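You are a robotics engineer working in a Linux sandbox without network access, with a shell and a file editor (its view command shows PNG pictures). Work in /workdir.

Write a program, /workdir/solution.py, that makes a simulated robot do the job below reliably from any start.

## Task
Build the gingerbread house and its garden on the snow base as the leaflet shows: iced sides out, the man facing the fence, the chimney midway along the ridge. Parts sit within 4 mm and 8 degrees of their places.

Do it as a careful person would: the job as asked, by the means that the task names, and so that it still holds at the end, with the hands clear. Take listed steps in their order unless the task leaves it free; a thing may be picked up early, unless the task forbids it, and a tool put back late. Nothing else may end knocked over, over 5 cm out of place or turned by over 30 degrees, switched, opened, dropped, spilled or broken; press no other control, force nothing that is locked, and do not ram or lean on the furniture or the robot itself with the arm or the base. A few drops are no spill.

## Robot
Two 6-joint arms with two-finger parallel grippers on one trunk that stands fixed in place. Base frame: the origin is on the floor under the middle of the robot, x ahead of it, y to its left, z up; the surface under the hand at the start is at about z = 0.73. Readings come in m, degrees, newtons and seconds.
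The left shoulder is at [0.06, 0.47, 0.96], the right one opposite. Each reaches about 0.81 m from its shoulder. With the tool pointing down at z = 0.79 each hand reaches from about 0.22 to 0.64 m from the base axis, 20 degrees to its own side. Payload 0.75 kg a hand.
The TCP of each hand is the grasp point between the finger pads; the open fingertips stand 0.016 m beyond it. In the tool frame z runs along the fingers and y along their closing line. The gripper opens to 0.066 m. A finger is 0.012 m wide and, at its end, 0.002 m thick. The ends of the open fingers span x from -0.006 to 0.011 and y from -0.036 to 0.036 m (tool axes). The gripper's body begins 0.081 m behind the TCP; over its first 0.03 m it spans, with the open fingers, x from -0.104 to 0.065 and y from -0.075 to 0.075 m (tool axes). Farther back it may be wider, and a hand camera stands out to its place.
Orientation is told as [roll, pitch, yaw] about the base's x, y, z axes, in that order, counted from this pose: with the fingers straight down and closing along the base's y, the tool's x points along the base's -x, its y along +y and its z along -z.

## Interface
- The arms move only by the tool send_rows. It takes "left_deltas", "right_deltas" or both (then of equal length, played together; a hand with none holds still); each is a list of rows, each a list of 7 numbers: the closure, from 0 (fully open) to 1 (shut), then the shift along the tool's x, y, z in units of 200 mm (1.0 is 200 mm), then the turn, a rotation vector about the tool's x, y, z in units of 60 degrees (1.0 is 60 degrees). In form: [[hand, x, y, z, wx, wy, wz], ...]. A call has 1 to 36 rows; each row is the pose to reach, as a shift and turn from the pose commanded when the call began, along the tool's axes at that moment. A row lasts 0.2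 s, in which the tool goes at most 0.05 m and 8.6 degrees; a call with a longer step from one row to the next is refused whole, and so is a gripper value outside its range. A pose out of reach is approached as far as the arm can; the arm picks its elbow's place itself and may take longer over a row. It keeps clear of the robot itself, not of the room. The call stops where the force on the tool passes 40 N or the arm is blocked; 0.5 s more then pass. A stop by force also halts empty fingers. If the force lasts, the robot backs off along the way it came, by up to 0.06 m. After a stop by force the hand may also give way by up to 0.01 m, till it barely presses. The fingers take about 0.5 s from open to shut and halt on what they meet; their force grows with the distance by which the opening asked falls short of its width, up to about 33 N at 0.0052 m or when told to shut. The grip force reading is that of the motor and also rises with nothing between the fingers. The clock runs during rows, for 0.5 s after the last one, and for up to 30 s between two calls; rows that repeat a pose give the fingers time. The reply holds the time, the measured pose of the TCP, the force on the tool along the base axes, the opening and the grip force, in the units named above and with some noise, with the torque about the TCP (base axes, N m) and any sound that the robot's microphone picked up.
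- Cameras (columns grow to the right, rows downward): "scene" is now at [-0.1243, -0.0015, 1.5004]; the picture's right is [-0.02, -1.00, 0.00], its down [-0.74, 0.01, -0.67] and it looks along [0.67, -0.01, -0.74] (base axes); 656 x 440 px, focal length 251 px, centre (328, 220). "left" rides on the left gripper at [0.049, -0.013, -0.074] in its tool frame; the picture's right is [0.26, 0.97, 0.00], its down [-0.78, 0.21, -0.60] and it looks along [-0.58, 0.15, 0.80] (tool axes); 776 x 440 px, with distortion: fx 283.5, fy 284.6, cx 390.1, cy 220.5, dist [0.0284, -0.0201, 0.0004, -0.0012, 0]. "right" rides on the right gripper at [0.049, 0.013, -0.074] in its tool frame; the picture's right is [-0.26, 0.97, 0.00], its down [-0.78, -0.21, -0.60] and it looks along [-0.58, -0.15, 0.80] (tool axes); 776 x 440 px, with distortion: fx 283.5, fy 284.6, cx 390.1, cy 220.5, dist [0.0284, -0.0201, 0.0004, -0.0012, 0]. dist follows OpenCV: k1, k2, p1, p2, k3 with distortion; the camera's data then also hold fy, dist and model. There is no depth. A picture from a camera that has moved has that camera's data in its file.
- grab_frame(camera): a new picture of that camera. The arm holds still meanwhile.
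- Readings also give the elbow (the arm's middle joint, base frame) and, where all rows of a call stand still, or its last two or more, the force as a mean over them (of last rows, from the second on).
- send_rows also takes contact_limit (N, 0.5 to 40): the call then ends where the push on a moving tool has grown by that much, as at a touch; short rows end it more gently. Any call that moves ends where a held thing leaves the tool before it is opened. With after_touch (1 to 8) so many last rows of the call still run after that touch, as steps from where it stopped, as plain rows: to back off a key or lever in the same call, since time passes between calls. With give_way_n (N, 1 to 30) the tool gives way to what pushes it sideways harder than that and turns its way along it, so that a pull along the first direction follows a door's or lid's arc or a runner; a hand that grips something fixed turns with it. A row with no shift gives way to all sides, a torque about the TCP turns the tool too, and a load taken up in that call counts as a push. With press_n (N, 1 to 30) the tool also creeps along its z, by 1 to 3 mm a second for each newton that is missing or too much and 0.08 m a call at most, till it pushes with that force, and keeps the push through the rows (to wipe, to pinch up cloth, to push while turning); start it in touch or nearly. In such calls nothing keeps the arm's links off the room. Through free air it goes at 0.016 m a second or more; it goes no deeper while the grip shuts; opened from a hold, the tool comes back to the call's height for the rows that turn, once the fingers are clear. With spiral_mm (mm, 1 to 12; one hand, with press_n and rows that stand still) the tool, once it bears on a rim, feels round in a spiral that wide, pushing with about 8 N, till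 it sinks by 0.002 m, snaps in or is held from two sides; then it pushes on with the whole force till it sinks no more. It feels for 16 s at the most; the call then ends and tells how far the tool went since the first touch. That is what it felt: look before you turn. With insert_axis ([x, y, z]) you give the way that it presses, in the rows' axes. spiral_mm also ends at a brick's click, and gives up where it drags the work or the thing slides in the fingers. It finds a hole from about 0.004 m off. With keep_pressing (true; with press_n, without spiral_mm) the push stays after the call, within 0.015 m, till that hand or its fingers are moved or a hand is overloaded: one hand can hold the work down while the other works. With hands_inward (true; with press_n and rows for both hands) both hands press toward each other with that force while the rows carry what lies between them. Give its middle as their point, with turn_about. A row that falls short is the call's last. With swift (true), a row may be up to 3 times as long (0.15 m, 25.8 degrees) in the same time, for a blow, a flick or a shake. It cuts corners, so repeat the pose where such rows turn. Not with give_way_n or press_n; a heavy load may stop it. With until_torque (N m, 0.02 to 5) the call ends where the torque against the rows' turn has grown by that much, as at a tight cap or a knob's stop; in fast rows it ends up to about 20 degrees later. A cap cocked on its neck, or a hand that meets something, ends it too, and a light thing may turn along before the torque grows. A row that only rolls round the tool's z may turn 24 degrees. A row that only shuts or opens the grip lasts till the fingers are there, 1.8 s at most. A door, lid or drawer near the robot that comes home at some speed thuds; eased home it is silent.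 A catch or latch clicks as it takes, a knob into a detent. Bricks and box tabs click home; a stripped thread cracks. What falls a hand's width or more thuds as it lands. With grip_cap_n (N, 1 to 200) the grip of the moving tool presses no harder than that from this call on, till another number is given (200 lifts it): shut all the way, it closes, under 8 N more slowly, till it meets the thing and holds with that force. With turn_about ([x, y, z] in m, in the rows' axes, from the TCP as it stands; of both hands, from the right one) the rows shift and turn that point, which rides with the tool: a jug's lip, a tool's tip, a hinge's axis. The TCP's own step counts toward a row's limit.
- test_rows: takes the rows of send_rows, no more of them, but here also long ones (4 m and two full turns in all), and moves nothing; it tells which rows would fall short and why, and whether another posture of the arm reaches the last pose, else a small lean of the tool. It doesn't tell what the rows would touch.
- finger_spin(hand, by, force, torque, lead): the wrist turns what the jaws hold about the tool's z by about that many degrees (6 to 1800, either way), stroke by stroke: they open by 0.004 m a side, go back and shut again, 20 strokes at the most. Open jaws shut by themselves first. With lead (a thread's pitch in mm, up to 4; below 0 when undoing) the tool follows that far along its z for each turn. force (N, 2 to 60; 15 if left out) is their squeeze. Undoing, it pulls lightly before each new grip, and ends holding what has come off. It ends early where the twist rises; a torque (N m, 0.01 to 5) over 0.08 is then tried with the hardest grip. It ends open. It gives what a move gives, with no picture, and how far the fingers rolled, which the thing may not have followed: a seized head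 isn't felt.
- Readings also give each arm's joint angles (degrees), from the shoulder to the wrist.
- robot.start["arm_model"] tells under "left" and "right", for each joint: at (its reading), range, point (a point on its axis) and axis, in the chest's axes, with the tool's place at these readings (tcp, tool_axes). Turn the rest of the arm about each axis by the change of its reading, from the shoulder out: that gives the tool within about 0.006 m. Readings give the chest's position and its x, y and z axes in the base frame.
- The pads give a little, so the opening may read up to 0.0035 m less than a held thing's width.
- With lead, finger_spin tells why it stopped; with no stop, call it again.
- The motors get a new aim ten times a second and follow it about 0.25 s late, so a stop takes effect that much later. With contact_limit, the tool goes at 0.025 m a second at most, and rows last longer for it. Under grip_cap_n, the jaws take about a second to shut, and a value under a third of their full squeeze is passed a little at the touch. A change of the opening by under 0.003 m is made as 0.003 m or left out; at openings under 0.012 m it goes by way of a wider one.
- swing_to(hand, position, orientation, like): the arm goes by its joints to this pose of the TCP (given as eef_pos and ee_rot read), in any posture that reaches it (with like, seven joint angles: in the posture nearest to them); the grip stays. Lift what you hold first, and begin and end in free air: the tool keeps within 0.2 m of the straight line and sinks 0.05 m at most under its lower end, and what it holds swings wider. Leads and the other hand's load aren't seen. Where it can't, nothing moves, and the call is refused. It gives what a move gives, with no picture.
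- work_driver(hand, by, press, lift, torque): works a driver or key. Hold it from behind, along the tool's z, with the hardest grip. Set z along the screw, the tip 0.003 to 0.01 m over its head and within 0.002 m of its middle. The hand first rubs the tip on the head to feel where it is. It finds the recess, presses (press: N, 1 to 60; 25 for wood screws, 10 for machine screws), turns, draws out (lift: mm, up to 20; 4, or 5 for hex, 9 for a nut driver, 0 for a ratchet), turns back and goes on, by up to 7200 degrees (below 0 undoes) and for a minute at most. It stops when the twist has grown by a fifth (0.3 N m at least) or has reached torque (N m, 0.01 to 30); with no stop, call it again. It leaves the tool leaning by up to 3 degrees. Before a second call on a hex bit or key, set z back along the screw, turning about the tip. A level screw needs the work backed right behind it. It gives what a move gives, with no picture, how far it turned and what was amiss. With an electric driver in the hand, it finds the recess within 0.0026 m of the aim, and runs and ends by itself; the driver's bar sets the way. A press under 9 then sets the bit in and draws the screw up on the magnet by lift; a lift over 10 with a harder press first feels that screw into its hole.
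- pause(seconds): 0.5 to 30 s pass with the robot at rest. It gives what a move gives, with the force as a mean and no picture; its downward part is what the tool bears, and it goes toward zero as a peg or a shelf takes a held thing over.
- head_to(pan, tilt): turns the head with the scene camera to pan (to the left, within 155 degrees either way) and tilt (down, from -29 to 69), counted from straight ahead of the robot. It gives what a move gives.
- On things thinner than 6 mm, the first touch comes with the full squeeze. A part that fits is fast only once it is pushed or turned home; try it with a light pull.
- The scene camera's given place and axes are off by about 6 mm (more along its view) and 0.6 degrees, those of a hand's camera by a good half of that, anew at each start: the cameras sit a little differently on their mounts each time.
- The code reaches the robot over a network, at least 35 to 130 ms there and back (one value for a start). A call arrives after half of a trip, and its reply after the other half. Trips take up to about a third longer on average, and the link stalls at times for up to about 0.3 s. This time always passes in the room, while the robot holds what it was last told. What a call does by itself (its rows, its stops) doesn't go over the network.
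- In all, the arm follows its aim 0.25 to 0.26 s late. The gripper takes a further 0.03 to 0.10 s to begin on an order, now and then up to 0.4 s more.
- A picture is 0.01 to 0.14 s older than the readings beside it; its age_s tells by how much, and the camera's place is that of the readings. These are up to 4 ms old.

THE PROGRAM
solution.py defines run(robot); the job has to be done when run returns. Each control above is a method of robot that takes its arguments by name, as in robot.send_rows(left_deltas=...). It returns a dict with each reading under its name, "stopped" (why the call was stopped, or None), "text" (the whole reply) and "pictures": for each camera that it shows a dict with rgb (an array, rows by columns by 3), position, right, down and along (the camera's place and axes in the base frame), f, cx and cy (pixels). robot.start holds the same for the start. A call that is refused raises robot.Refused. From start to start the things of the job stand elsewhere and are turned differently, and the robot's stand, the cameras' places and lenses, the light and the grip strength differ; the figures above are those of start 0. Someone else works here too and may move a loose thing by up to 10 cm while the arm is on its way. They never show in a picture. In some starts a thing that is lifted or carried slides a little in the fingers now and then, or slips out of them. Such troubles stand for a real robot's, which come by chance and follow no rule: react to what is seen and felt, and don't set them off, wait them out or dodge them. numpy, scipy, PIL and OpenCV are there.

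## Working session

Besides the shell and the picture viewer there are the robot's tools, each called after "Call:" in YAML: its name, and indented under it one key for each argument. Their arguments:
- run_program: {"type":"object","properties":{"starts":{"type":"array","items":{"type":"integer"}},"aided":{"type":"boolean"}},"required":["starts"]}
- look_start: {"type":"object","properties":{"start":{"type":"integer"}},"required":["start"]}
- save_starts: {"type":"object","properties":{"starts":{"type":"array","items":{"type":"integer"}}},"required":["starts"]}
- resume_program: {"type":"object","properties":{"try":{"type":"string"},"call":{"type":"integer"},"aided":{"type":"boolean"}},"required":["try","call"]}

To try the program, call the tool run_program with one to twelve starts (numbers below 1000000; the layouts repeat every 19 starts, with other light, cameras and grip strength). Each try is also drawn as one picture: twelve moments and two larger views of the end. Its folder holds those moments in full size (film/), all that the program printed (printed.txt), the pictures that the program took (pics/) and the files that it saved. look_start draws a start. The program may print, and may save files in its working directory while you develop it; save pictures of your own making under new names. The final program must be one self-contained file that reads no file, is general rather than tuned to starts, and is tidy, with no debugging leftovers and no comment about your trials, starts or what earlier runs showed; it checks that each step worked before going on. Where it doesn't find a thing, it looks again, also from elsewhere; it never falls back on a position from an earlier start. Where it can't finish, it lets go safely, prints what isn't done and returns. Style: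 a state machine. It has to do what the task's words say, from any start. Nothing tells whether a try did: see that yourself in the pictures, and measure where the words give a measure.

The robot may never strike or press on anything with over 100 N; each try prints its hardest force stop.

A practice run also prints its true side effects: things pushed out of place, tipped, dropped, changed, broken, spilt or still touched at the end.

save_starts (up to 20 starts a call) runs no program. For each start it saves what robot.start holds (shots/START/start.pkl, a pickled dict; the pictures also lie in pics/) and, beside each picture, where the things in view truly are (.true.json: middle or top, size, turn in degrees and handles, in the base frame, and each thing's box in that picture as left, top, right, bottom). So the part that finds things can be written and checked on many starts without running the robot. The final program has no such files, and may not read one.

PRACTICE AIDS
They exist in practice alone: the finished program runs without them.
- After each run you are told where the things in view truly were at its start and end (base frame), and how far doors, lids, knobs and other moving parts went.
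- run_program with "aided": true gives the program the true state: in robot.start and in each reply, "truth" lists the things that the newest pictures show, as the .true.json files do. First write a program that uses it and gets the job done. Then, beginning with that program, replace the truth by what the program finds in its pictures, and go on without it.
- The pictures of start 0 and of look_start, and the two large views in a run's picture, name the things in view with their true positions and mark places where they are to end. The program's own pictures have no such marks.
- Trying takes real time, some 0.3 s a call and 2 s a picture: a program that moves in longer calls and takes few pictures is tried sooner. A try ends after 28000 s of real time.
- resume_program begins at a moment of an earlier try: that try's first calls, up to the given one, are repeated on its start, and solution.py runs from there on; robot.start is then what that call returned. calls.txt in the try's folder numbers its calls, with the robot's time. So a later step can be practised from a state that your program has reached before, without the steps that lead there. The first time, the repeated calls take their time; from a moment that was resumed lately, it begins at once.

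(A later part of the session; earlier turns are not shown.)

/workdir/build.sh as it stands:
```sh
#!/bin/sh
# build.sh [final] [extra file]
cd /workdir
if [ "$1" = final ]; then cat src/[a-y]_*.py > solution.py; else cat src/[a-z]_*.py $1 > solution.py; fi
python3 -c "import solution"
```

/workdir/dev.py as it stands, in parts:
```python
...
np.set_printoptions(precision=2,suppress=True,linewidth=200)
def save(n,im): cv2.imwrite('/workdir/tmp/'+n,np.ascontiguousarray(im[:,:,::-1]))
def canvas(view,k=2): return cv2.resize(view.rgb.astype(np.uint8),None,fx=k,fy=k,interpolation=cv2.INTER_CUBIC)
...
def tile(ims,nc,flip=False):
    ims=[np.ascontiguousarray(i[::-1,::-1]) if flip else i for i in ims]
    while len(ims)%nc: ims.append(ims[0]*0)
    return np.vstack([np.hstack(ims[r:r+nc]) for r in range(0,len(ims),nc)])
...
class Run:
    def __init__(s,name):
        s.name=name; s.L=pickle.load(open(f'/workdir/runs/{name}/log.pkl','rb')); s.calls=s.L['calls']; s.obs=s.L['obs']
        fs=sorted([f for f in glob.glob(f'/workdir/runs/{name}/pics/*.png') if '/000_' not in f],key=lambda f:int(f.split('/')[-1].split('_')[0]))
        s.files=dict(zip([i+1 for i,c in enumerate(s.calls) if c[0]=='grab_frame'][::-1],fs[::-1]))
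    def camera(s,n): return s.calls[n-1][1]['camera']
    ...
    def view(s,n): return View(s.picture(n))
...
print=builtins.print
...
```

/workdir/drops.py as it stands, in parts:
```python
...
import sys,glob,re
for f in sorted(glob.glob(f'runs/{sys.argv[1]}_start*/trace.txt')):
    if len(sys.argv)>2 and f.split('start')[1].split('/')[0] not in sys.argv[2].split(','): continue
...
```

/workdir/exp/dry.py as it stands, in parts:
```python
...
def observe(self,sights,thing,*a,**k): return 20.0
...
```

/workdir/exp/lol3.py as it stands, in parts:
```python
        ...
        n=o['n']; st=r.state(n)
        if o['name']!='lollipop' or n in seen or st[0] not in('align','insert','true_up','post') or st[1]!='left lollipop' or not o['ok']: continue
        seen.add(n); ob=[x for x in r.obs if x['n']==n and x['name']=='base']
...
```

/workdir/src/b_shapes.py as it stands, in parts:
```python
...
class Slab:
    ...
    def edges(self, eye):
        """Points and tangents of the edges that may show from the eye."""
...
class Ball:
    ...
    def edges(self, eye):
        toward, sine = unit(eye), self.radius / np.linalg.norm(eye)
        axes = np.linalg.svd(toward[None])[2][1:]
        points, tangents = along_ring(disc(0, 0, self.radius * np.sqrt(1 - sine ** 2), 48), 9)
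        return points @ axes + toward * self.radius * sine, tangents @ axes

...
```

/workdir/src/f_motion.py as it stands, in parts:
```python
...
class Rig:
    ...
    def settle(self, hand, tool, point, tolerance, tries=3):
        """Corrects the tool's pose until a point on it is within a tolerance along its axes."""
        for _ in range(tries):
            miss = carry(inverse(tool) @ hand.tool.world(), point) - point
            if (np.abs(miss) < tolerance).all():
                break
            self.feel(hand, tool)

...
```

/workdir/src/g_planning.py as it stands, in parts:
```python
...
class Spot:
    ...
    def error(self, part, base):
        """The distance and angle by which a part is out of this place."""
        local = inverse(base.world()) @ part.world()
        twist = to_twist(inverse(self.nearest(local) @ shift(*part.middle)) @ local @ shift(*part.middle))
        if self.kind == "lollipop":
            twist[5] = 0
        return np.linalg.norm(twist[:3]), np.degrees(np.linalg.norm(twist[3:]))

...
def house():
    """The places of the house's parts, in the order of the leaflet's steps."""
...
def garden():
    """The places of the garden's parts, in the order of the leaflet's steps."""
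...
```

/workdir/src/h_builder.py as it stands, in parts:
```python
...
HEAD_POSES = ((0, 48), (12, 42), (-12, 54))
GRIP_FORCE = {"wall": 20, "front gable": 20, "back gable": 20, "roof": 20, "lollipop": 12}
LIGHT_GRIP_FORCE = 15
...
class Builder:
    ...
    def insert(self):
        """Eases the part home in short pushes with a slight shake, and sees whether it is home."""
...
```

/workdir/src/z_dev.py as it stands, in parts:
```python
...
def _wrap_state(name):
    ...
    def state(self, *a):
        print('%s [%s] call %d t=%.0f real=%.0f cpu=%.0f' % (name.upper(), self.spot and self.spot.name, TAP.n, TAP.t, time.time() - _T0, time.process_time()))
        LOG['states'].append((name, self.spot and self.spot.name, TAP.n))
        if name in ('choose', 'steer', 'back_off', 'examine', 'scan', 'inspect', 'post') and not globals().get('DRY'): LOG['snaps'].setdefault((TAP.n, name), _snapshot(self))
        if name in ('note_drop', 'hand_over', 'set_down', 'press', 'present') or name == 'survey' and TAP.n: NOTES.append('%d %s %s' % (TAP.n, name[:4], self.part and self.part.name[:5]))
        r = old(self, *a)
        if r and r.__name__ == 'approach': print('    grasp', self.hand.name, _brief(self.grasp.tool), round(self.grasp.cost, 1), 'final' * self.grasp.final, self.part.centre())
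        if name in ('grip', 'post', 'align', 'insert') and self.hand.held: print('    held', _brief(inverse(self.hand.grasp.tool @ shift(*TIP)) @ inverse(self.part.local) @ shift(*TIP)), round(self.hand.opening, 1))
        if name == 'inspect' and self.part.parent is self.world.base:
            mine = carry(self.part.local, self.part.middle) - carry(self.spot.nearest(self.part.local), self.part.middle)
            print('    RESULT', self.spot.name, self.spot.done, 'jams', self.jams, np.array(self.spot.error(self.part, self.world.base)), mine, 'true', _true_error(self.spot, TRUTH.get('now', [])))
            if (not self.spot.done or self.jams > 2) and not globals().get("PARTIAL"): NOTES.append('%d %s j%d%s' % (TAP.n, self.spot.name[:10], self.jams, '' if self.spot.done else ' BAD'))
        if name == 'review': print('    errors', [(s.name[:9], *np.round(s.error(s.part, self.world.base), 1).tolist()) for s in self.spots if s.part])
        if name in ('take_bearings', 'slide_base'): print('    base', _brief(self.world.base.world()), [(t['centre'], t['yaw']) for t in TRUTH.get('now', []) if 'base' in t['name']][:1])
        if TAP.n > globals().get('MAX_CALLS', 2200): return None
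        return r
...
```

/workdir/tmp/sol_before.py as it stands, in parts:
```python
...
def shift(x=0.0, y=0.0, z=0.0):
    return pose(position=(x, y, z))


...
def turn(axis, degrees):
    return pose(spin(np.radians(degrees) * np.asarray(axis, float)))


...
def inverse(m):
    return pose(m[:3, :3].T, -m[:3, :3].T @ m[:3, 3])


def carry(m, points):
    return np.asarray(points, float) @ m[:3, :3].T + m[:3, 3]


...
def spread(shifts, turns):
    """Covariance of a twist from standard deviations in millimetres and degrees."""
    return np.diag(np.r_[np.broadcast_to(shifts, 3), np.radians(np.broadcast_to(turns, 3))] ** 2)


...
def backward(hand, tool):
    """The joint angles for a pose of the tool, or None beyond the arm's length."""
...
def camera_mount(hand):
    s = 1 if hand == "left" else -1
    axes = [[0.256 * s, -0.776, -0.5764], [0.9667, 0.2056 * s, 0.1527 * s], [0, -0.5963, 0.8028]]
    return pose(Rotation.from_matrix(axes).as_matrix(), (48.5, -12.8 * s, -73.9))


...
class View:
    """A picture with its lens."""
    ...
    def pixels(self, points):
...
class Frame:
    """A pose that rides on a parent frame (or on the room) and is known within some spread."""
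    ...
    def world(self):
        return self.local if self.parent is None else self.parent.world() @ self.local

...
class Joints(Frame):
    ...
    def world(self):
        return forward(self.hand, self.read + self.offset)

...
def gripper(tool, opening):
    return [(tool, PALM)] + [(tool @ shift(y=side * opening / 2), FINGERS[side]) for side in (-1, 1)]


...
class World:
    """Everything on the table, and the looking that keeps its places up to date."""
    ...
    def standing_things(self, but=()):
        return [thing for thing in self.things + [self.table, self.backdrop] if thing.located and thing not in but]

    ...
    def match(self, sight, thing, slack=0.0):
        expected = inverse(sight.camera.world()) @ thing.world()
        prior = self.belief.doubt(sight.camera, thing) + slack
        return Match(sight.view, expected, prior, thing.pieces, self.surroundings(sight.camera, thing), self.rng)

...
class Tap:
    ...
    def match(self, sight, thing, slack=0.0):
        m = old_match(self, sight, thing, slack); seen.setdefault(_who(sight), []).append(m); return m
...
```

```bash
cd /workdir && cat > endcheck.py <<'EOF'
"""Measures the finished build in a run's last hand pictures. endcheck.py RUN"""
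import sys; sys.path.insert(0,'/workdir')
from dev import *
rows=[]
for d in sorted(glob.glob(f'runs/{sys.argv[1]}_start*')):
    fs=sorted([f for f in glob.glob(d+'/pics/*.png') if 'scene' not in f],key=lambda f:int(f.split('/')[-1].split('_')[0]))[-5:]
    w=World(); w.mat.local=shift(480,30,738)
    for t in (w.mat,*w.racks.values()): t.located=False
    w.base.settle(None,shift(435,2,754)@turn(Z,-39),spread(0.01,0.01)); w.base.located=True
    spots=house()+garden(); free=list(w.parts)
    for s in spots:
        s.part=next(p for p in free if p.name==s.kind); free.remove(s.part); s.part.located=True
        s.part.settle(w.base,s.local,spread((1,1,.5),(6,6,1)) if s.kind=='lollipop' else spread(1.2,2.5),shift(*s.lead))
    ev=Counter(); best={}
    for f in fs:
        h='left' if 'left' in f.split('/')[-1] else 'right'
        v=View(dict(json.load(open(f[:-4]+'.json')),rgb=cv2.imread(f)[:,:,::-1]))
        hand=w.hands[h]; hand.joints.read=backward(h,v.stated@inverse(camera_mount(h)))
        cam=Frame(w.belief,None,v.stated,spread(14,3.5)); sight=SimpleNamespace(view=v,camera=cam)
        w.surroundings=lambda camera,but=None: [(inverse(camera.world())@t.world(),t.pieces) for t in w.standing_things([but,w.table,w.backdrop])]+[(inverse(camera_mount(h))@p,q) for p,q in gripper(np.eye(4),66)]
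        if w.observe([sight],w.base)<=5: continue
        for s in spots:
            e=w.observe([sight],s.part); ev[s.name]+=max(e,0)
            if s.kind=='lollipop' and e>best.get(s.name,(-99,))[0]: best[s.name]=(e,v,carry(inverse(cam.world())@s.part.world(),(0,0,-20)))
    err={s.name:s.error(s.part,w.base) for s in spots}
    print(d[9:],*['%s %.1fmm %.1fdeg e%.0f |'%(n,*err[n],ev[n]) for n in err if 'lol' in n],'worst other %.1f mm %.1f deg'%tuple(np.max([e for n,e in err.items() if 'lol' not in n],0)),'unseen',[n for n in err if ev[n]<=0])
    for n in ('left lollipop','right lollipop'):
        im=np.zeros((220,160,3),np.uint8)
        if n in best:
            e,v,p=best[n]; c=v.pixels(p); k=220/(100*v.focal[0]/p[2])
            im=cv2.warpAffine(np.ascontiguousarray(v.rgb.astype(np.uint8)),np.array([[-k,0,80+k*c[0]],[0,-k,110+k*c[1]]]),(160,220),flags=cv2.INTER_CUBIC)
        cv2.putText(im,d[14:]+' '+n[0],(3,14),0,0.5,(255,255,0),1); rows.append(im)
save('m.png',tile(rows,8))
EOF
python3 endcheck.py 059
```

```text
start326 right lollipop 0.7mm 1.6deg e9 | left lollipop 1.3mm 1.1deg e33 | worst other 2.7 mm 2.8 deg unseen []
start327 right lollipop 0.2mm 0.5deg e5 | left lollipop 1.4mm 1.9deg e17 | worst other 2.8 mm 2.7 deg unseen ['back gable']
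start328 right lollipop 0.4mm 1.2deg e1 | left lollipop 0.8mm 0.3deg e38 | worst other 2.5 mm 3.0 deg unseen []
start329 right lollipop 1.7mm 2.4deg e14 | left lollipop 0.9mm 0.2deg e47 | worst other 3.2 mm 2.1 deg unseen []
start330 right lollipop 0.5mm 0.5deg e19 | left lollipop 0.5mm 0.6deg e26 | worst other 2.3 mm 2.0 deg unseen []
start331 right lollipop 0.6mm 0.8deg e11 | left lollipop 0.8mm 0.3deg e59 | worst other 3.7 mm 2.9 deg unseen []
start332 right lollipop 0.7mm 0.4deg e9 | left lollipop 0.4mm 0.4deg e41 | worst other 2.8 mm 3.3 deg unseen []
start333 right lollipop 0.4mm 0.9deg e16 | left lollipop 0.6mm 0.7deg e48 | worst other 3.4 mm 2.0 deg unseen []
start334 right lollipop 0.7mm 1.4deg e7 | left lollipop 1.5mm 1.5deg e50 | worst other 2.4 mm 1.8 deg unseen []
start335 right lollipop 1.4mm 2.2deg e6 | left lollipop 0.8mm 1.1deg e32 | worst other 2.7 mm 2.9 deg unseen []
start336 right lollipop 0.8mm 0.7deg e47 | left lollipop 0.8mm 1.1deg e40 | worst other 2.1 mm 3.0 deg unseen []
start337 right lollipop 0.8mm 1.7deg e3 | left lollipop 1.4mm 1.4deg e55 | worst other 3.1 mm 2.4 deg unseen []
```

View /workdir/tmp/m.png

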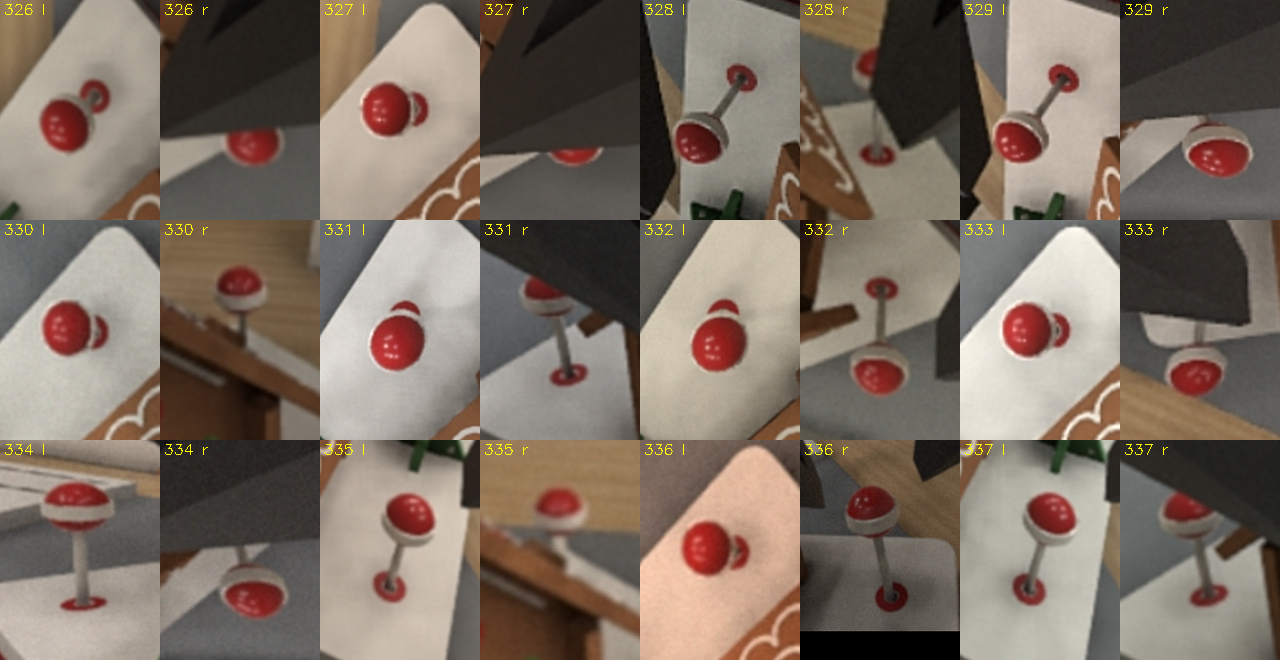

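```bash
cd /workdir && ./build.sh
```

```text
(no output)
```

Call:
run_program:
  starts: [327,336]

```text
start 327: the program ran to its end; ended at 1067 s after 673 calls; force stops 0; side effects: none; picture: runs/060_start327/film.png
truly, at the start (base frame, m): snow base middle [0.471, 0.028, 0.746], turned -131.0 degrees; gingerbread side wall middle [0.407, 0.335, 0.776], turned -90.0 degrees; gingerbread side wall middle [0.459, 0.335, 0.776], turned -90.0 degrees; gingerbread front gable middle [0.667, 0.335, 0.797], turned -90.0 degrees; gingerbread back gable middle [0.615, 0.335, 0.797], turned -90.0 degrees; gingerbread roof panel middle [0.511, 0.335, 0.784], turned -90.0 degrees; gingerbread roof panel middle [0.563, 0.335, 0.784], turned -90.0 degrees; gingerbread chimney middle [0.617, -0.325, 0.773], turned -90.0 degrees; forked tree half middle [0.482, -0.235, 0.771], turned -90.0 degrees; pointed tree half middle [0.547, -0.235, 0.774], turned -90.0 degrees; forked tree half middle [0.482, -0.325, 0.771], turned -90.0 degrees; pointed tree half middle [0.547, -0.325, 0.774], turned -90.0 degrees; gingerbread fence middle [0.417, -0.231, 0.76], turned -90.0 degrees; gingerbread fence middle [0.417, -0.329, 0.76], turned -90.0 degrees; gingerbread man middle [0.612, -0.223, 0.771], turned -90.0 degrees; red lollipop middle [0.679, -0.315, 0.772], turned -90.0 degrees
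truly, at the end (base frame, m): snow base middle [0.45, 0.008, 0.746], turned -38.0 degrees; gingerbread side wall middle [0.435, 0.064, 0.782], turned -128.0 degrees; gingerbread side wall middle [0.506, 0.008, 0.782], turned 52.0 degrees; gingerbread front gable middle [0.446, 0.005, 0.813], turned -38.0 degrees; gingerbread back gable middle [0.495, 0.068, 0.813], turned 142.0 degrees; gingerbread roof panel middle [0.442, 0.059, 0.841], turned -128.0 degrees; gingerbread roof panel middle [0.499, 0.013, 0.841], turned 52.0 degrees; gingerbread chimney middle [0.47, 0.036, 0.89], turned -38.0 degrees; forked tree half middle [0.346, 0.04, 0.776], turned 142.0 degrees; pointed tree half middle [0.505, -0.086, 0.79], turned 52.0 degrees; forked tree half middle [0.505, -0.086, 0.776], turned -38.0 degrees; pointed tree half middle [0.346, 0.04, 0.79], turned -129.0 degrees; gingerbread fence middle [0.436, -0.101, 0.765], turned -38.0 degrees; gingerbread fence middle [0.348, -0.032, 0.765], turned -38.0 degrees; gingerbread man middle [0.39, -0.011, 0.777], turned -39.0 degrees; red lollipop middle [0.578, -0.003, 0.777], turned -53.0 degrees
NOTES 544 hand lolli; 559 hand lolli
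OFF [] calls 673 t 1066.5 real 1837 cpu 134

start 336: the program ran to its end; ended at 1174 s after 794 calls; force stops 0; side effects: none; picture: runs/060_start336/film.png
truly, at the start (base frame, m): snow base middle [0.366, -0.037, 0.746], turned 178.0 degrees; gingerbread side wall middle [0.307, 0.335, 0.776], turned -90.0 degrees; gingerbread side wall middle [0.359, 0.335, 0.776], turned -90.0 degrees; gingerbread front gable middle [0.567, 0.335, 0.797], turned -90.0 degrees; gingerbread back gable middle [0.515, 0.335, 0.797], turned -90.0 degrees; gingerbread roof panel middle [0.411, 0.335, 0.784], turned -90.0 degrees; gingerbread roof panel middle [0.463, 0.335, 0.784], turned -90.0 degrees; gingerbread chimney middle [0.517, -0.325, 0.773], turned -90.0 degrees; forked tree half middle [0.382, -0.235, 0.771], turned -90.0 degrees; pointed tree half middle [0.447, -0.235, 0.774], turned -90.0 degrees; forked tree half middle [0.382, -0.325, 0.771], turned -90.0 degrees; pointed tree half middle [0.447, -0.325, 0.774], turned -90.0 degrees; gingerbread fence middle [0.317, -0.231, 0.76], turned -90.0 degrees; gingerbread fence middle [0.317, -0.329, 0.76], turned -90.0 degrees; gingerbread man middle [0.512, -0.223, 0.771], turned -90.0 degrees; red lollipop middle [0.594, -0.324, 0.772], turned 41.0 degrees
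truly, at the end (base frame, m): snow base middle [0.439, -0.005, 0.746], turned -42.0 degrees; gingerbread side wall middle [0.495, -0.009, 0.782], turned 47.0 degrees; gingerbread side wall middle [0.429, 0.051, 0.782], turned -132.0 degrees; gingerbread front gable middle [0.435, -0.008, 0.813], turned -42.0 degrees; gingerbread back gable middle [0.489, 0.051, 0.813], turned 138.0 degrees; gingerbread roof panel middle [0.489, -0.002, 0.841], turned 48.0 degrees; gingerbread roof panel middle [0.435, 0.046, 0.841], turned -132.0 degrees; gingerbread chimney middle [0.462, 0.022, 0.89], turned 138.0 degrees; forked tree half middle [0.336, 0.033, 0.776], turned 138.0 degrees; pointed tree half middle [0.337, 0.034, 0.79], turned 48.0 degrees; forked tree half middle [0.489, -0.103, 0.776], turned 137.0 degrees; pointed tree half middle [0.489, -0.102, 0.79], turned -132.0 degrees; gingerbread fence middle [0.333, -0.038, 0.765], turned -42.0 degrees; gingerbread fence middle [0.417, -0.113, 0.765], turned -42.0 degrees; gingerbread man middle [0.377, -0.02, 0.777], turned -42.0 degrees; red lollipop middle [0.405, 0.12, 0.777], turned 41.0 degrees
NOTES 309 surv None; 586 right loll j0 BAD; 624 right loll j0 BAD; 656 right loll j0 BAD
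OFF [] calls 794 t 1173.9 real 1999 cpu 147
```

```bash
cd /workdir && ./build.sh final && cmp solution.py old/final_059.py && cat > tmp/seq.py <<'EOF'
import sys; sys.path.insert(0,'/workdir')
from dev import *
d='runs/'+sys.argv[1]; C=[l.split() for l in open(d+'/calls.txt')]
grabs=[(int(c[0]),float(c[1])) for c in C if c[3]=='grab_frame']
fs=sorted([f for f in glob.glob(d+'/pics/*.png') if '/000_' not in f],key=lambda f:int(f.split('/')[-1].split('_')[0]))
print(len(grabs),len(fs))
B=shift(449,11,754)@turn(Z,-38); line=''
for (n,t),f in zip(grabs[::-1][:len(fs)][::-1],fs[-len(grabs):]):
    if not float(sys.argv[2])<t<float(sys.argv[3]): continue
    h=f.split('_')[-1][:-4]
    if h=='scene': print(line); line='%d t%.0f S'%(n,t); continue
    v=View(dict(json.load(open(f[:-4]+'.json')),rgb=np.zeros((4,4,3)))); p=carry(inverse(B)@v.stated@inverse(camera_mount(h)),np.zeros(3))
    tag='R' if np.hypot(p[0]-108,p[1]-70)<40 else 'L' if np.hypot(p[0]+108,p[1]-70)<40 else '.'
    line+=' %s%s%s'%(h[0],tag,'%.0f'%p[2] if tag!='.' else '')
print(line)
EOF
python3 tmp/seq.py 059_start327 800 1900
```

```text
530 530
 r. r. r.
517 t832 S r. r. r. r. r. r.
533 t869 S l. rR89 l. rR73 l. rR59 l. rR85 r. rR78 rR97
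572 t915 S l. rR87 l. rR77 l. rR58 l. rR81 r. rR75 rR96
605 t950 S l. rR86 l. rR76 l. rR71 l. rR73 l. rR57 l. rR79 r. r. r. l. r. lL248 r. l. r. r. l. r. l. r. l.
709 t1090 S l. rL86 l. rL75 l. rL60 l. rL85 lL120 lL86 lL98
751 t1155 S lL89 r. lL75 r. lL60 r. lL91 r. lL121 lL83 lL97
792 t1199 S lL85 r. lL73 r. lL56 r. lL85 r. lL115 lL80 lL93
832 t1238 S lL84 r. lL70 r. lL54 r. lL83 r. lL117 lL78 lL95
871 t1275 S lL83 r. lL71 r. lL73 r. lL53 r. lL82 r. lL122 lL84 lL96
915 t1318 S lL84 r. lL72 r. lL58 r. lL90 r. lL111 lL75 lL94
948 t1352 S lL85 r. lL74 r. lL75 r. lL56 r. lL82 r. lL114 lL81 lL93
1002 t1406 S lL82 r. lL68 r. lL52 r. lL83 r. lL108 lL75 lL92
1051 t1452 S lL85 r. lL73 r. lL74 r. lL72 r. lL56 r. lL81 r. lL113 lL80 lL92
1111 t1512 S lL84 r. lL73 r. lL56 r. lL87 r. lL117 lL80 lL96
1146 t1546 S lL86 r. lL73 r. lL57 r. lL89 r. lL114 lL79 lL96
1180 t1582 S lL83 r. lL72 r. lL55 r. lL84 r. lL117 lL82 lL94
1216 t1626 S lL84 r. lL75 r. lL60 r. lL92 r. lL118 lL80 lL99
1254 t1672 S lL84 r. lL74 r. lL57 r. lL88 r. lL118 lL84 lL98
1292 t1717 S lL86 r. lL73 r. lL54 r.
1323 t1752 S lL86 r.
1327 t1755 S lL83 r.
1331 t1757 S lL69 r. lL60 r. lL45 r. lL74 r. lL114 lL78 lL94
1365 t1795 S lL83 r. lL73 r. lL74 r. lL57 r. lL86 r. lL117 lL80 lL96
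1414 t1842 S lL84 r. lL72 r. lL55 r. lL84 r. lL113 lL80 lL93
1449 t1877 S lL84 r. lL70 r.
```

```bash
cd /workdir && cat > tmp/seq2.py <<'EOF'
import sys; sys.path.insert(0,'/workdir')
from dev import *
np.set_printoptions(precision=1,suppress=True,linewidth=200)
d='runs/059_start327'; C=[l.split() for l in open(d+'/calls.txt')]
grabs=[(int(c[0]),float(c[1])) for c in C if c[3]=='grab_frame']
fs=sorted([f for f in glob.glob(d+'/pics/*.png') if '/000_' not in f],key=lambda f:int(f.split('/')[-1].split('_')[0]))
B=shift(449,11,754)@turn(Z,-38)
load=lambda f: View(dict(json.load(open(f[:-4]+'.json')),rgb=cv2.imread(f)[:,:,::-1]))
P=[(n,t,f,f.split('_')[-1][:-4]) for (n,t),f in zip(grabs,fs) if 1085<t<1935]
ims=[]
def height(f):
    v=View(dict(json.load(open(f[:-4]+'.json')),rgb=np.zeros((4,4,3)))); T=inverse(B)@v.stated@inverse(camera_mount('left')); return T
pairs=[k for k in range(len(P)-1) if P[k][3]=='left' and P[k+1][3]=='right' and P[k+1][0]==P[k][0]+1]
def fit(k,held):
    w=World()
    for t in (w.mat,*w.racks.values()): t.located=False
    w.base.settle(None,B,spread(0.01,0.01)); w.base.located=True
    spots=house()+garden(); free=list(w.parts)
    for s in spots:
        s.part=next(p for p in free if p.name==s.kind); free.remove(s.part); s.part.located=s.kind!='fence'
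        s.part.settle(w.base,s.local,spread((1,1,1.5),(6,6,1)) if s.kind=='lollipop' else spread(1.2,2.5),shift(*s.lead))
    s=next(s for s in spots if s.name=='left lollipop'); sights=[]
    for j in (k,k+1):
        v=load(P[j][2]); sights.append(SimpleNamespace(view=v,camera=Frame(w.belief,None,v.stated,spread(14,3.5))))
    L=sights[0].camera
    w.surroundings=lambda camera,but=None: [(inverse(camera.world())@t.world(),t.pieces) for t in w.standing_things([but,w.table,w.backdrop])]+[(inverse(camera.world())@L.world()@inverse(camera_mount('left'))@p,q) for p,q in gripper(np.eye(4),20 if held else 34)]
    e=[w.observe([x],w.base) for x in sights]
    for m in spots[:7]: w.observe(sights,m.part)
    ev=w.observe(sights,s.part); M=inverse(s.local)@s.part.local
    crop=[]
    for x in sights:
        p=carry(inverse(x.camera.world())@B@s.local,(0,0,-20)); c=x.view.pixels(p); kk=150/(80*x.view.focal[0]/p[2])
        crop.append(cv2.warpAffine(np.ascontiguousarray(x.view.rgb.astype(np.uint8)),np.array([[kk,0,60-kk*c[0]],[0,kk,75-kk*c[1]]]),(120,150),flags=cv2.INTER_CUBIC))
    cv2.putText(crop[0],str(P[k][0]),(3,14),0,0.5,(255,255,0),1)
    return M,ev,crop
for a,b in zip(pairs,pairs[1:]):
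    Ta,Tb=height(P[a][2]),height(P[b][2])
    if b==a+2 and Ta[2,3]<63 and Tb[2,3]>73:
        M,e,c1=fit(a,True); N,e2,c2=fit(b,False); ims+=c1+c2
        print(P[a][0],'before ball',M[:3,3],'tip',carry(M,(0,0,-58))[:2],'e%.0f'%e,'| after ball',N[:3,3],'tip',carry(N,(0,0,-58))[:2],'tilt %.1f e%.0f'%(np.degrees(np.arccos(N[2,2])),e2),'| tool y',Ta[:3,1],'z',Ta[:3,2],'calls',P[b][0]-P[a][0]-2)
save('m.png',tile(ims,16))
EOF
python3 tmp/seq2.py
```

```text
776 before ball [ 1.5 -2.9  1.2] tip [ 0.3 -0.2] e12 | after ball [6.8 7.1 0.1] tip [-0.2 -0.1] tilt 10.0 e29 | tool y [-0.2  1.   0. ] z [-0.1 -0.  -1. ] calls 3
816 before ball [-0.4 -0.1 -0. ] tip [-0.1  0.4] e22 | after ball [ 6.3 -1.5  0.5] tip [-0.1  0.3] tilt 6.5 e27 | tool y [0. 1. 0.] z [ 0.1  0.  -1. ] calls 2
855 before ball [ 0.3 -0.   0.2] tip [ 0.3 -0.7] e22 | after ball [5.9 1.5 0.2] tip [-0.1 -0. ] tilt 6.1 e28 | tool y [-0.  1. -0.] z [ 0.3 -0.  -1. ] calls 2
899 before ball [ 0.1 -2.   1.7] tip [ 0.2 -0.2] e19 | after ball [6.5 1.1 0.1] tip [-0.2  0.5] tilt 6.7 e26 | tool y [-0.  1.  0.] z [ 0.3  0.  -1. ] calls 2
932 before ball [-0.8  0.3  1.4] tip [0.1 0.6] e26 | after ball [ 6.7 -4.8  0.5] tip [-0.2  0.3] tilt 8.5 e29 | tool y [-0.3  1.   0. ] z [-0.1 -0.  -1. ] calls 2
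984 before ball [0.  1.  0.7] tip [0.  0.4] e30 | after ball [6.5 4.2 0.1] tip [0.1 0.1] tilt 7.5 e31 | tool y [-0.5  0.9  0.1] z [ 0.4  0.3 -0.9] calls 2
1028 before ball [-1.2 -0.2  0.4] tip [0.5 0.4] e23 | after ball [6.7 1.3 0. ] tip [-0.1  0.4] tilt 6.7 e23 | tool y [-0.  1.  0.] z [ 0.3  0.  -1. ] calls 7
1095 before ball [-1.  -0.1  1.1] tip [-0.2  0.5] e29 | after ball [-5.3 -5.   0.5] tip [0.3 0.1] tilt 7.5 e29 | tool y [-0.5  0.8  0.1] z [ 0.4  0.4 -0.8] calls 2
1130 before ball [-0.1 -0.1  0.5] tip [-0.1  0.5] e23 | after ball [6.9 2.1 0.4] tip [-0.3  0.4] tilt 7.3 e28 | tool y [-0.3  1.   0. ] z [ 0.1  0.1 -1. ] calls 2
1163 before ball [0.2 0.4 1. ] tip [-0.  -0.3] e23 | after ball [5.8 2.2 0.1] tip [0.  0.2] tilt 6.1 e27 | tool y [-0.  1. -0.] z [ 0.3 -0.  -1. ] calls 2
1198 before ball [0. 0. 0.] tip [0. 0.] e-19 | after ball [-5.4 -0.2  0.6] tip [0.5 0.2] tilt 5.8 e31 | tool y [-0.5  0.9  0.1] z [ 0.4  0.3 -0.9] calls 2
1238 before ball [0.4 0.4 1.5] tip [-0.1 -0.4] e24 | after ball [-5.9 -2.4  0.5] tip [ 0.4 -0. ] tilt 6.7 e37 | tool y [-0.3  1.  -0.1] z [-0.1 -0.1 -1. ] calls 2
1275 before ball [1.5 0.7 0.2] tip [-0.2  0.5] e22 | after ball [0. 0. 0.] tip [0. 0.] tilt 0.0 e-0 | tool y [0.2 1.  0. ] z [ 0.1 -0.  -1. ] calls 3
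1349 before ball [ 0.7 -0.5  2.6] tip [ 0.2 -0. ] e20 | after ball [-4.5 -3.1  0.4] tip [0.2 0. ] tilt 5.5 e29 | tool y [0.5 0.8 0.3] z [ 0.2  0.2 -1. ] calls 2
1399 before ball [1.2 1.  1.8] tip [-0.2  0. ] e21 | after ball [ 5.8 -6.7  0.2] tip [-0.3  0.3] tilt 9.2 e29 | tool y [-0.  1. -0.] z [ 0.1 -0.  -1. ] calls 2
1433 before ball [0.8 0.3 0.3] tip [0.  0.1] e22 | after ball [ 6.6 -5.  -0.1] tip [-0.6  0.4] tilt 9.0 e25 | tool y [-0.  1.  0.] z [ 0.3  0.  -1. ] calls 3
1477 before ball [ 1.1 -0.2  1.2] tip [-0.5  0.4] e15 | after ball [-7.2  1.3  0.6] tip [0.3 0.2] tilt 7.5 e35 | tool y [0. 1. 0.] z [ 0.3  0.  -1. ] calls 6
```

View /workdir/tmp/m.png

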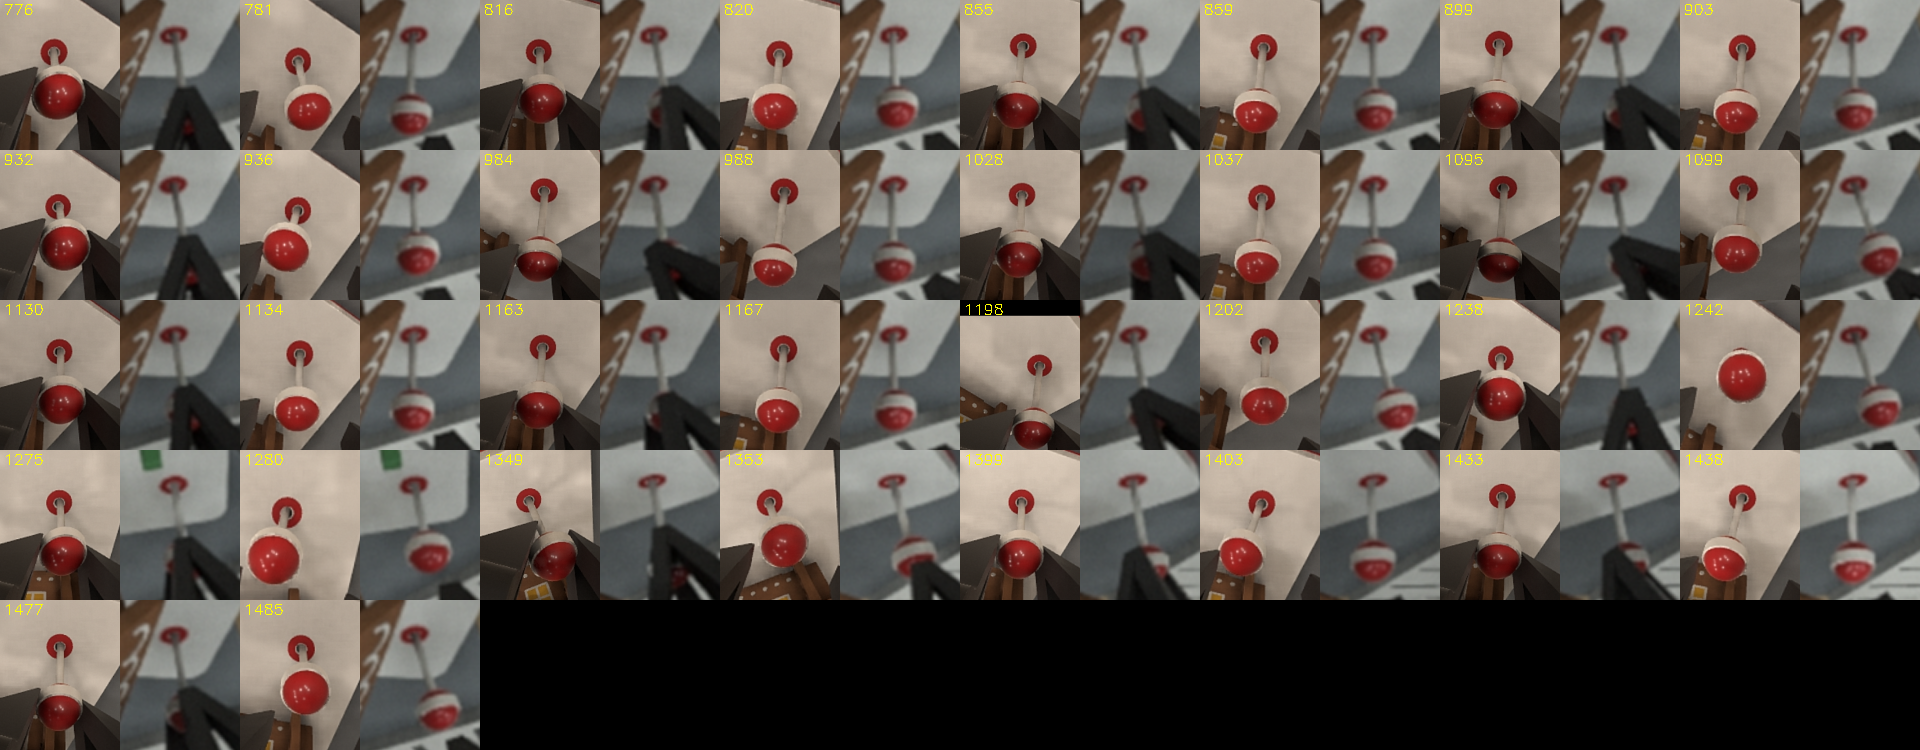

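```bash
cd /workdir && cat > tmp/lol.py <<'EOF'
import glob,re,numpy as np
np.set_printoptions(precision=2,suppress=True,linewidth=200)
R=[]
for f in sorted(glob.glob('runs/0[4-6]*/trace.txt')):
    L=open(f).read().split('\n'); hand=None; last=None
    for k,l in enumerate(L):
        if l.startswith('    grasp '): hand=l.split()[1]
        m=re.match(r'\s+snug ball \[(.*?)\] tip \[(.*?)\] hop \[(.*?)\] x \[(.*?)\] bias \[(.*?)\]',l)
        if m: last=[np.array(g.split(),float) for g in m.groups()]
        m=re.match(r'\s+RESULT (\w+) lollipop \w+ jams \d+ \[(.*?)\] \[(.*?)\]',l)
        if m and last is not None:
            e=np.array(m[2].split(),float); R.append(dict(run=f[5:17],hand=hand,ball=last[0],tip=last[1],hop=last[2],x=last[3],ok=e[1]<4.2,ang=e[1],lean=np.array(m[3].split(),float)[:2])); last=None
print(len(R),np.mean([r['ok'] for r in R]),sorted(set(r['run'][:3] for r in R)))
def table(name,fn,edges):
    v=np.array([fn(r) for r in R]); ok=np.array([r['ok'] for r in R]); 
    print(name,' '.join('[%g,%g) %d %.0f%%'%(a,b,s.sum(),100*ok[s].mean()) for a,b in zip(edges,edges[1:]) for s in [(v>=a)&(v<b)] if s.any()))
n=np.linalg.norm
table('left',lambda r:r['hand']=='left',[0,1,2])
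table('tilt',lambda r:n(r['ball'][:2]-r['tip']),[0,.4,.8,1.2,1.8,2.5,9])
table('ball',lambda r:n(r['ball'][:2]),[0,.3,.5,.8,1.2,9])
table('tip',lambda r:n(r['tip']),[0,.3,.6,.9,1.3,9])
table('z',lambda r:r['ball'][2],[-9,0,.5,1,1.5,2,3,9])
table('hop xy',lambda r:n(r['hop'][:2]),[0,.3,.6,1,1.5,2.5,19])
table('hop z',lambda r:r['hop'][2],[-9,-1.5,-.5,-.15,.15,.5,1.5,9])
table('upright',lambda r:n(r['x']),[0,.6,.7,.8,.9,.97,2])
bad=[r for r in R if not r['ok'] and 5<r['ang']<13]
u=lambda v:v/(n(v)+1e-9)
print('lean along tool x',np.histogram([u(r['lean'])@u(r['x']) for r in bad],bins=8,range=(-1,1))[0])
print('lean along tilt',np.histogram([u(r['lean'])@u(r['ball'][:2]-r['tip']) for r in bad],bins=8,range=(-1,1))[0])
print('lean along hop',np.histogram([u(r['lean'])@u(r['hop'][:2]) for r in bad],bins=8,range=(-1,1))[0])
print('lean along tip',np.histogram([u(r['lean'])@u(r['tip']) for r in bad],bins=8,range=(-1,1))[0])
EOF
python3 tmp/lol.py; grep -n "lollipop" src/g_planning.py src/b_shapes.py; grep -n "def lollipop_shape" -A10 src/b_shapes.py
```

```text
242 0.49173553719008267 ['044', '045', '048', '052', '058', '060']
left [0,1) 171 46% [1,2) 71 58%
tilt [0,0.4) 57 67% [0.4,0.8) 86 49% [0.8,1.2) 40 57% [1.2,1.8) 24 50% [1.8,2.5) 16 19% [2.5,9) 19 5%
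ball [0,0.3) 55 69% [0.3,0.5) 73 51% [0.5,0.8) 69 49% [0.8,1.2) 23 30% [1.2,9) 22 14%
tip [0,0.3) 22 68% [0.3,0.6) 54 48% [0.6,0.9) 62 52% [0.9,1.3) 56 59% [1.3,9) 48 27%
z [-9,0) 2 50% [0,0.5) 12 33% [0.5,1) 42 62% [1,1.5) 63 52% [1.5,2) 55 49% [2,3) 37 57% [3,9) 31 23%
hop xy [0,0.3) 51 57% [0.3,0.6) 46 50% [0.6,1) 53 62% [1,1.5) 36 50% [1.5,2.5) 23 48% [2.5,19) 33 15%
hop z [-9,-1.5) 15 60% [-1.5,-0.5) 27 48% [-0.5,-0.15) 38 39% [-0.15,0.15) 80 56% [0.15,0.5) 45 38% [0.5,1.5) 29 45% [1.5,9) 8 88%
upright [0,0.6) 3 33% [0.6,0.7) 26 27% [0.7,0.8) 20 30% [0.8,0.9) 56 50% [0.9,0.97) 94 53% [0.97,2) 43 63%
lean along tool x [24  9  4 10  8  9  9 50]
lean along tilt [21  4  8 10  9 13 20 38]
lean along hop [33 13 15  8  8  9 11 26]
lean along tip [32 19 12  5 11 10 10 24]
src/g_planning.py:139:        self.slant, self.most_tries = {"roof": (3.0, 7), "lollipop": (4.2, 22)}.get(kind, (6.0, 7))
src/g_planning.py:167:        if self.kind == "lollipop":
src/g_planning.py:204:    sweets = [Spot(f"{SIDES[s]} lollipop", "lollipop", shift(108 * s, 70, 46), "right", 0, depth=10.8, way=-Z,
src/g_planning.py:245:    if spot.kind == "lollipop":
src/g_planning.py:284:    """Grasps of a part's faces, or of a lollipop's band from the side of its stick."""
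src/g_planning.py:285:    if part.name == "lollipop":
src/g_planning.py:305:    """Grasps of a lollipop's ball from above, however it lies. Its stick would break in a grip."""
src/g_planning.py:388:    some = ball_grasps(part) if part.name == "lollipop" else edge_grasps(part) + face_grasps(part)
src/g_planning.py:404:        return cost if part.name == "lollipop" else min(25, cost)
src/g_planning.py:542:        self.least = 60 if part.name == "lollipop" else part.radius ** 2 / 8
src/b_shapes.py:297:def lollipop_shape():
297:def lollipop_shape():
298-    """Its origin is the middle of the ball and its stick runs along -z."""
299-    band = Slab(disc(0, 0, 11.5, 32), -3, 3, WHITE, marks=[(RED, disc(0, 0, 10.5, 32))], both_faces=True)
300-    return [Ball(10.85, RED), band, Slab(disc(0, 0, 2), -58, -10, STICK)]
301-
302-
303-def base_shape():
304-    outline = mirrored(arc(123, -97, 15, -90, 0, 6), arc(123, 97, 15, 0, 90, 6))
305-    holes, marks = [rectangle(-36, -52, 19.6, 8)], []
306-    for s in (-1, 1):
307-        holes += [rectangle(s * 45, 35, 8, 53.6), rectangle(s * 102, -40, 29.6, 8),
```

```bash
cd /workdir && sed -i 's/"lollipop": (4.2, 22)/"lollipop": (4.2, 40)/' src/g_planning.py && sed -i "s/MAX_CALLS', 2200/MAX_CALLS', 3200/" src/z_dev.py && ./build.sh && df -h /workdir | tail -1
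```

```text
/dev/vda        252G   22G   60G  27% /
```

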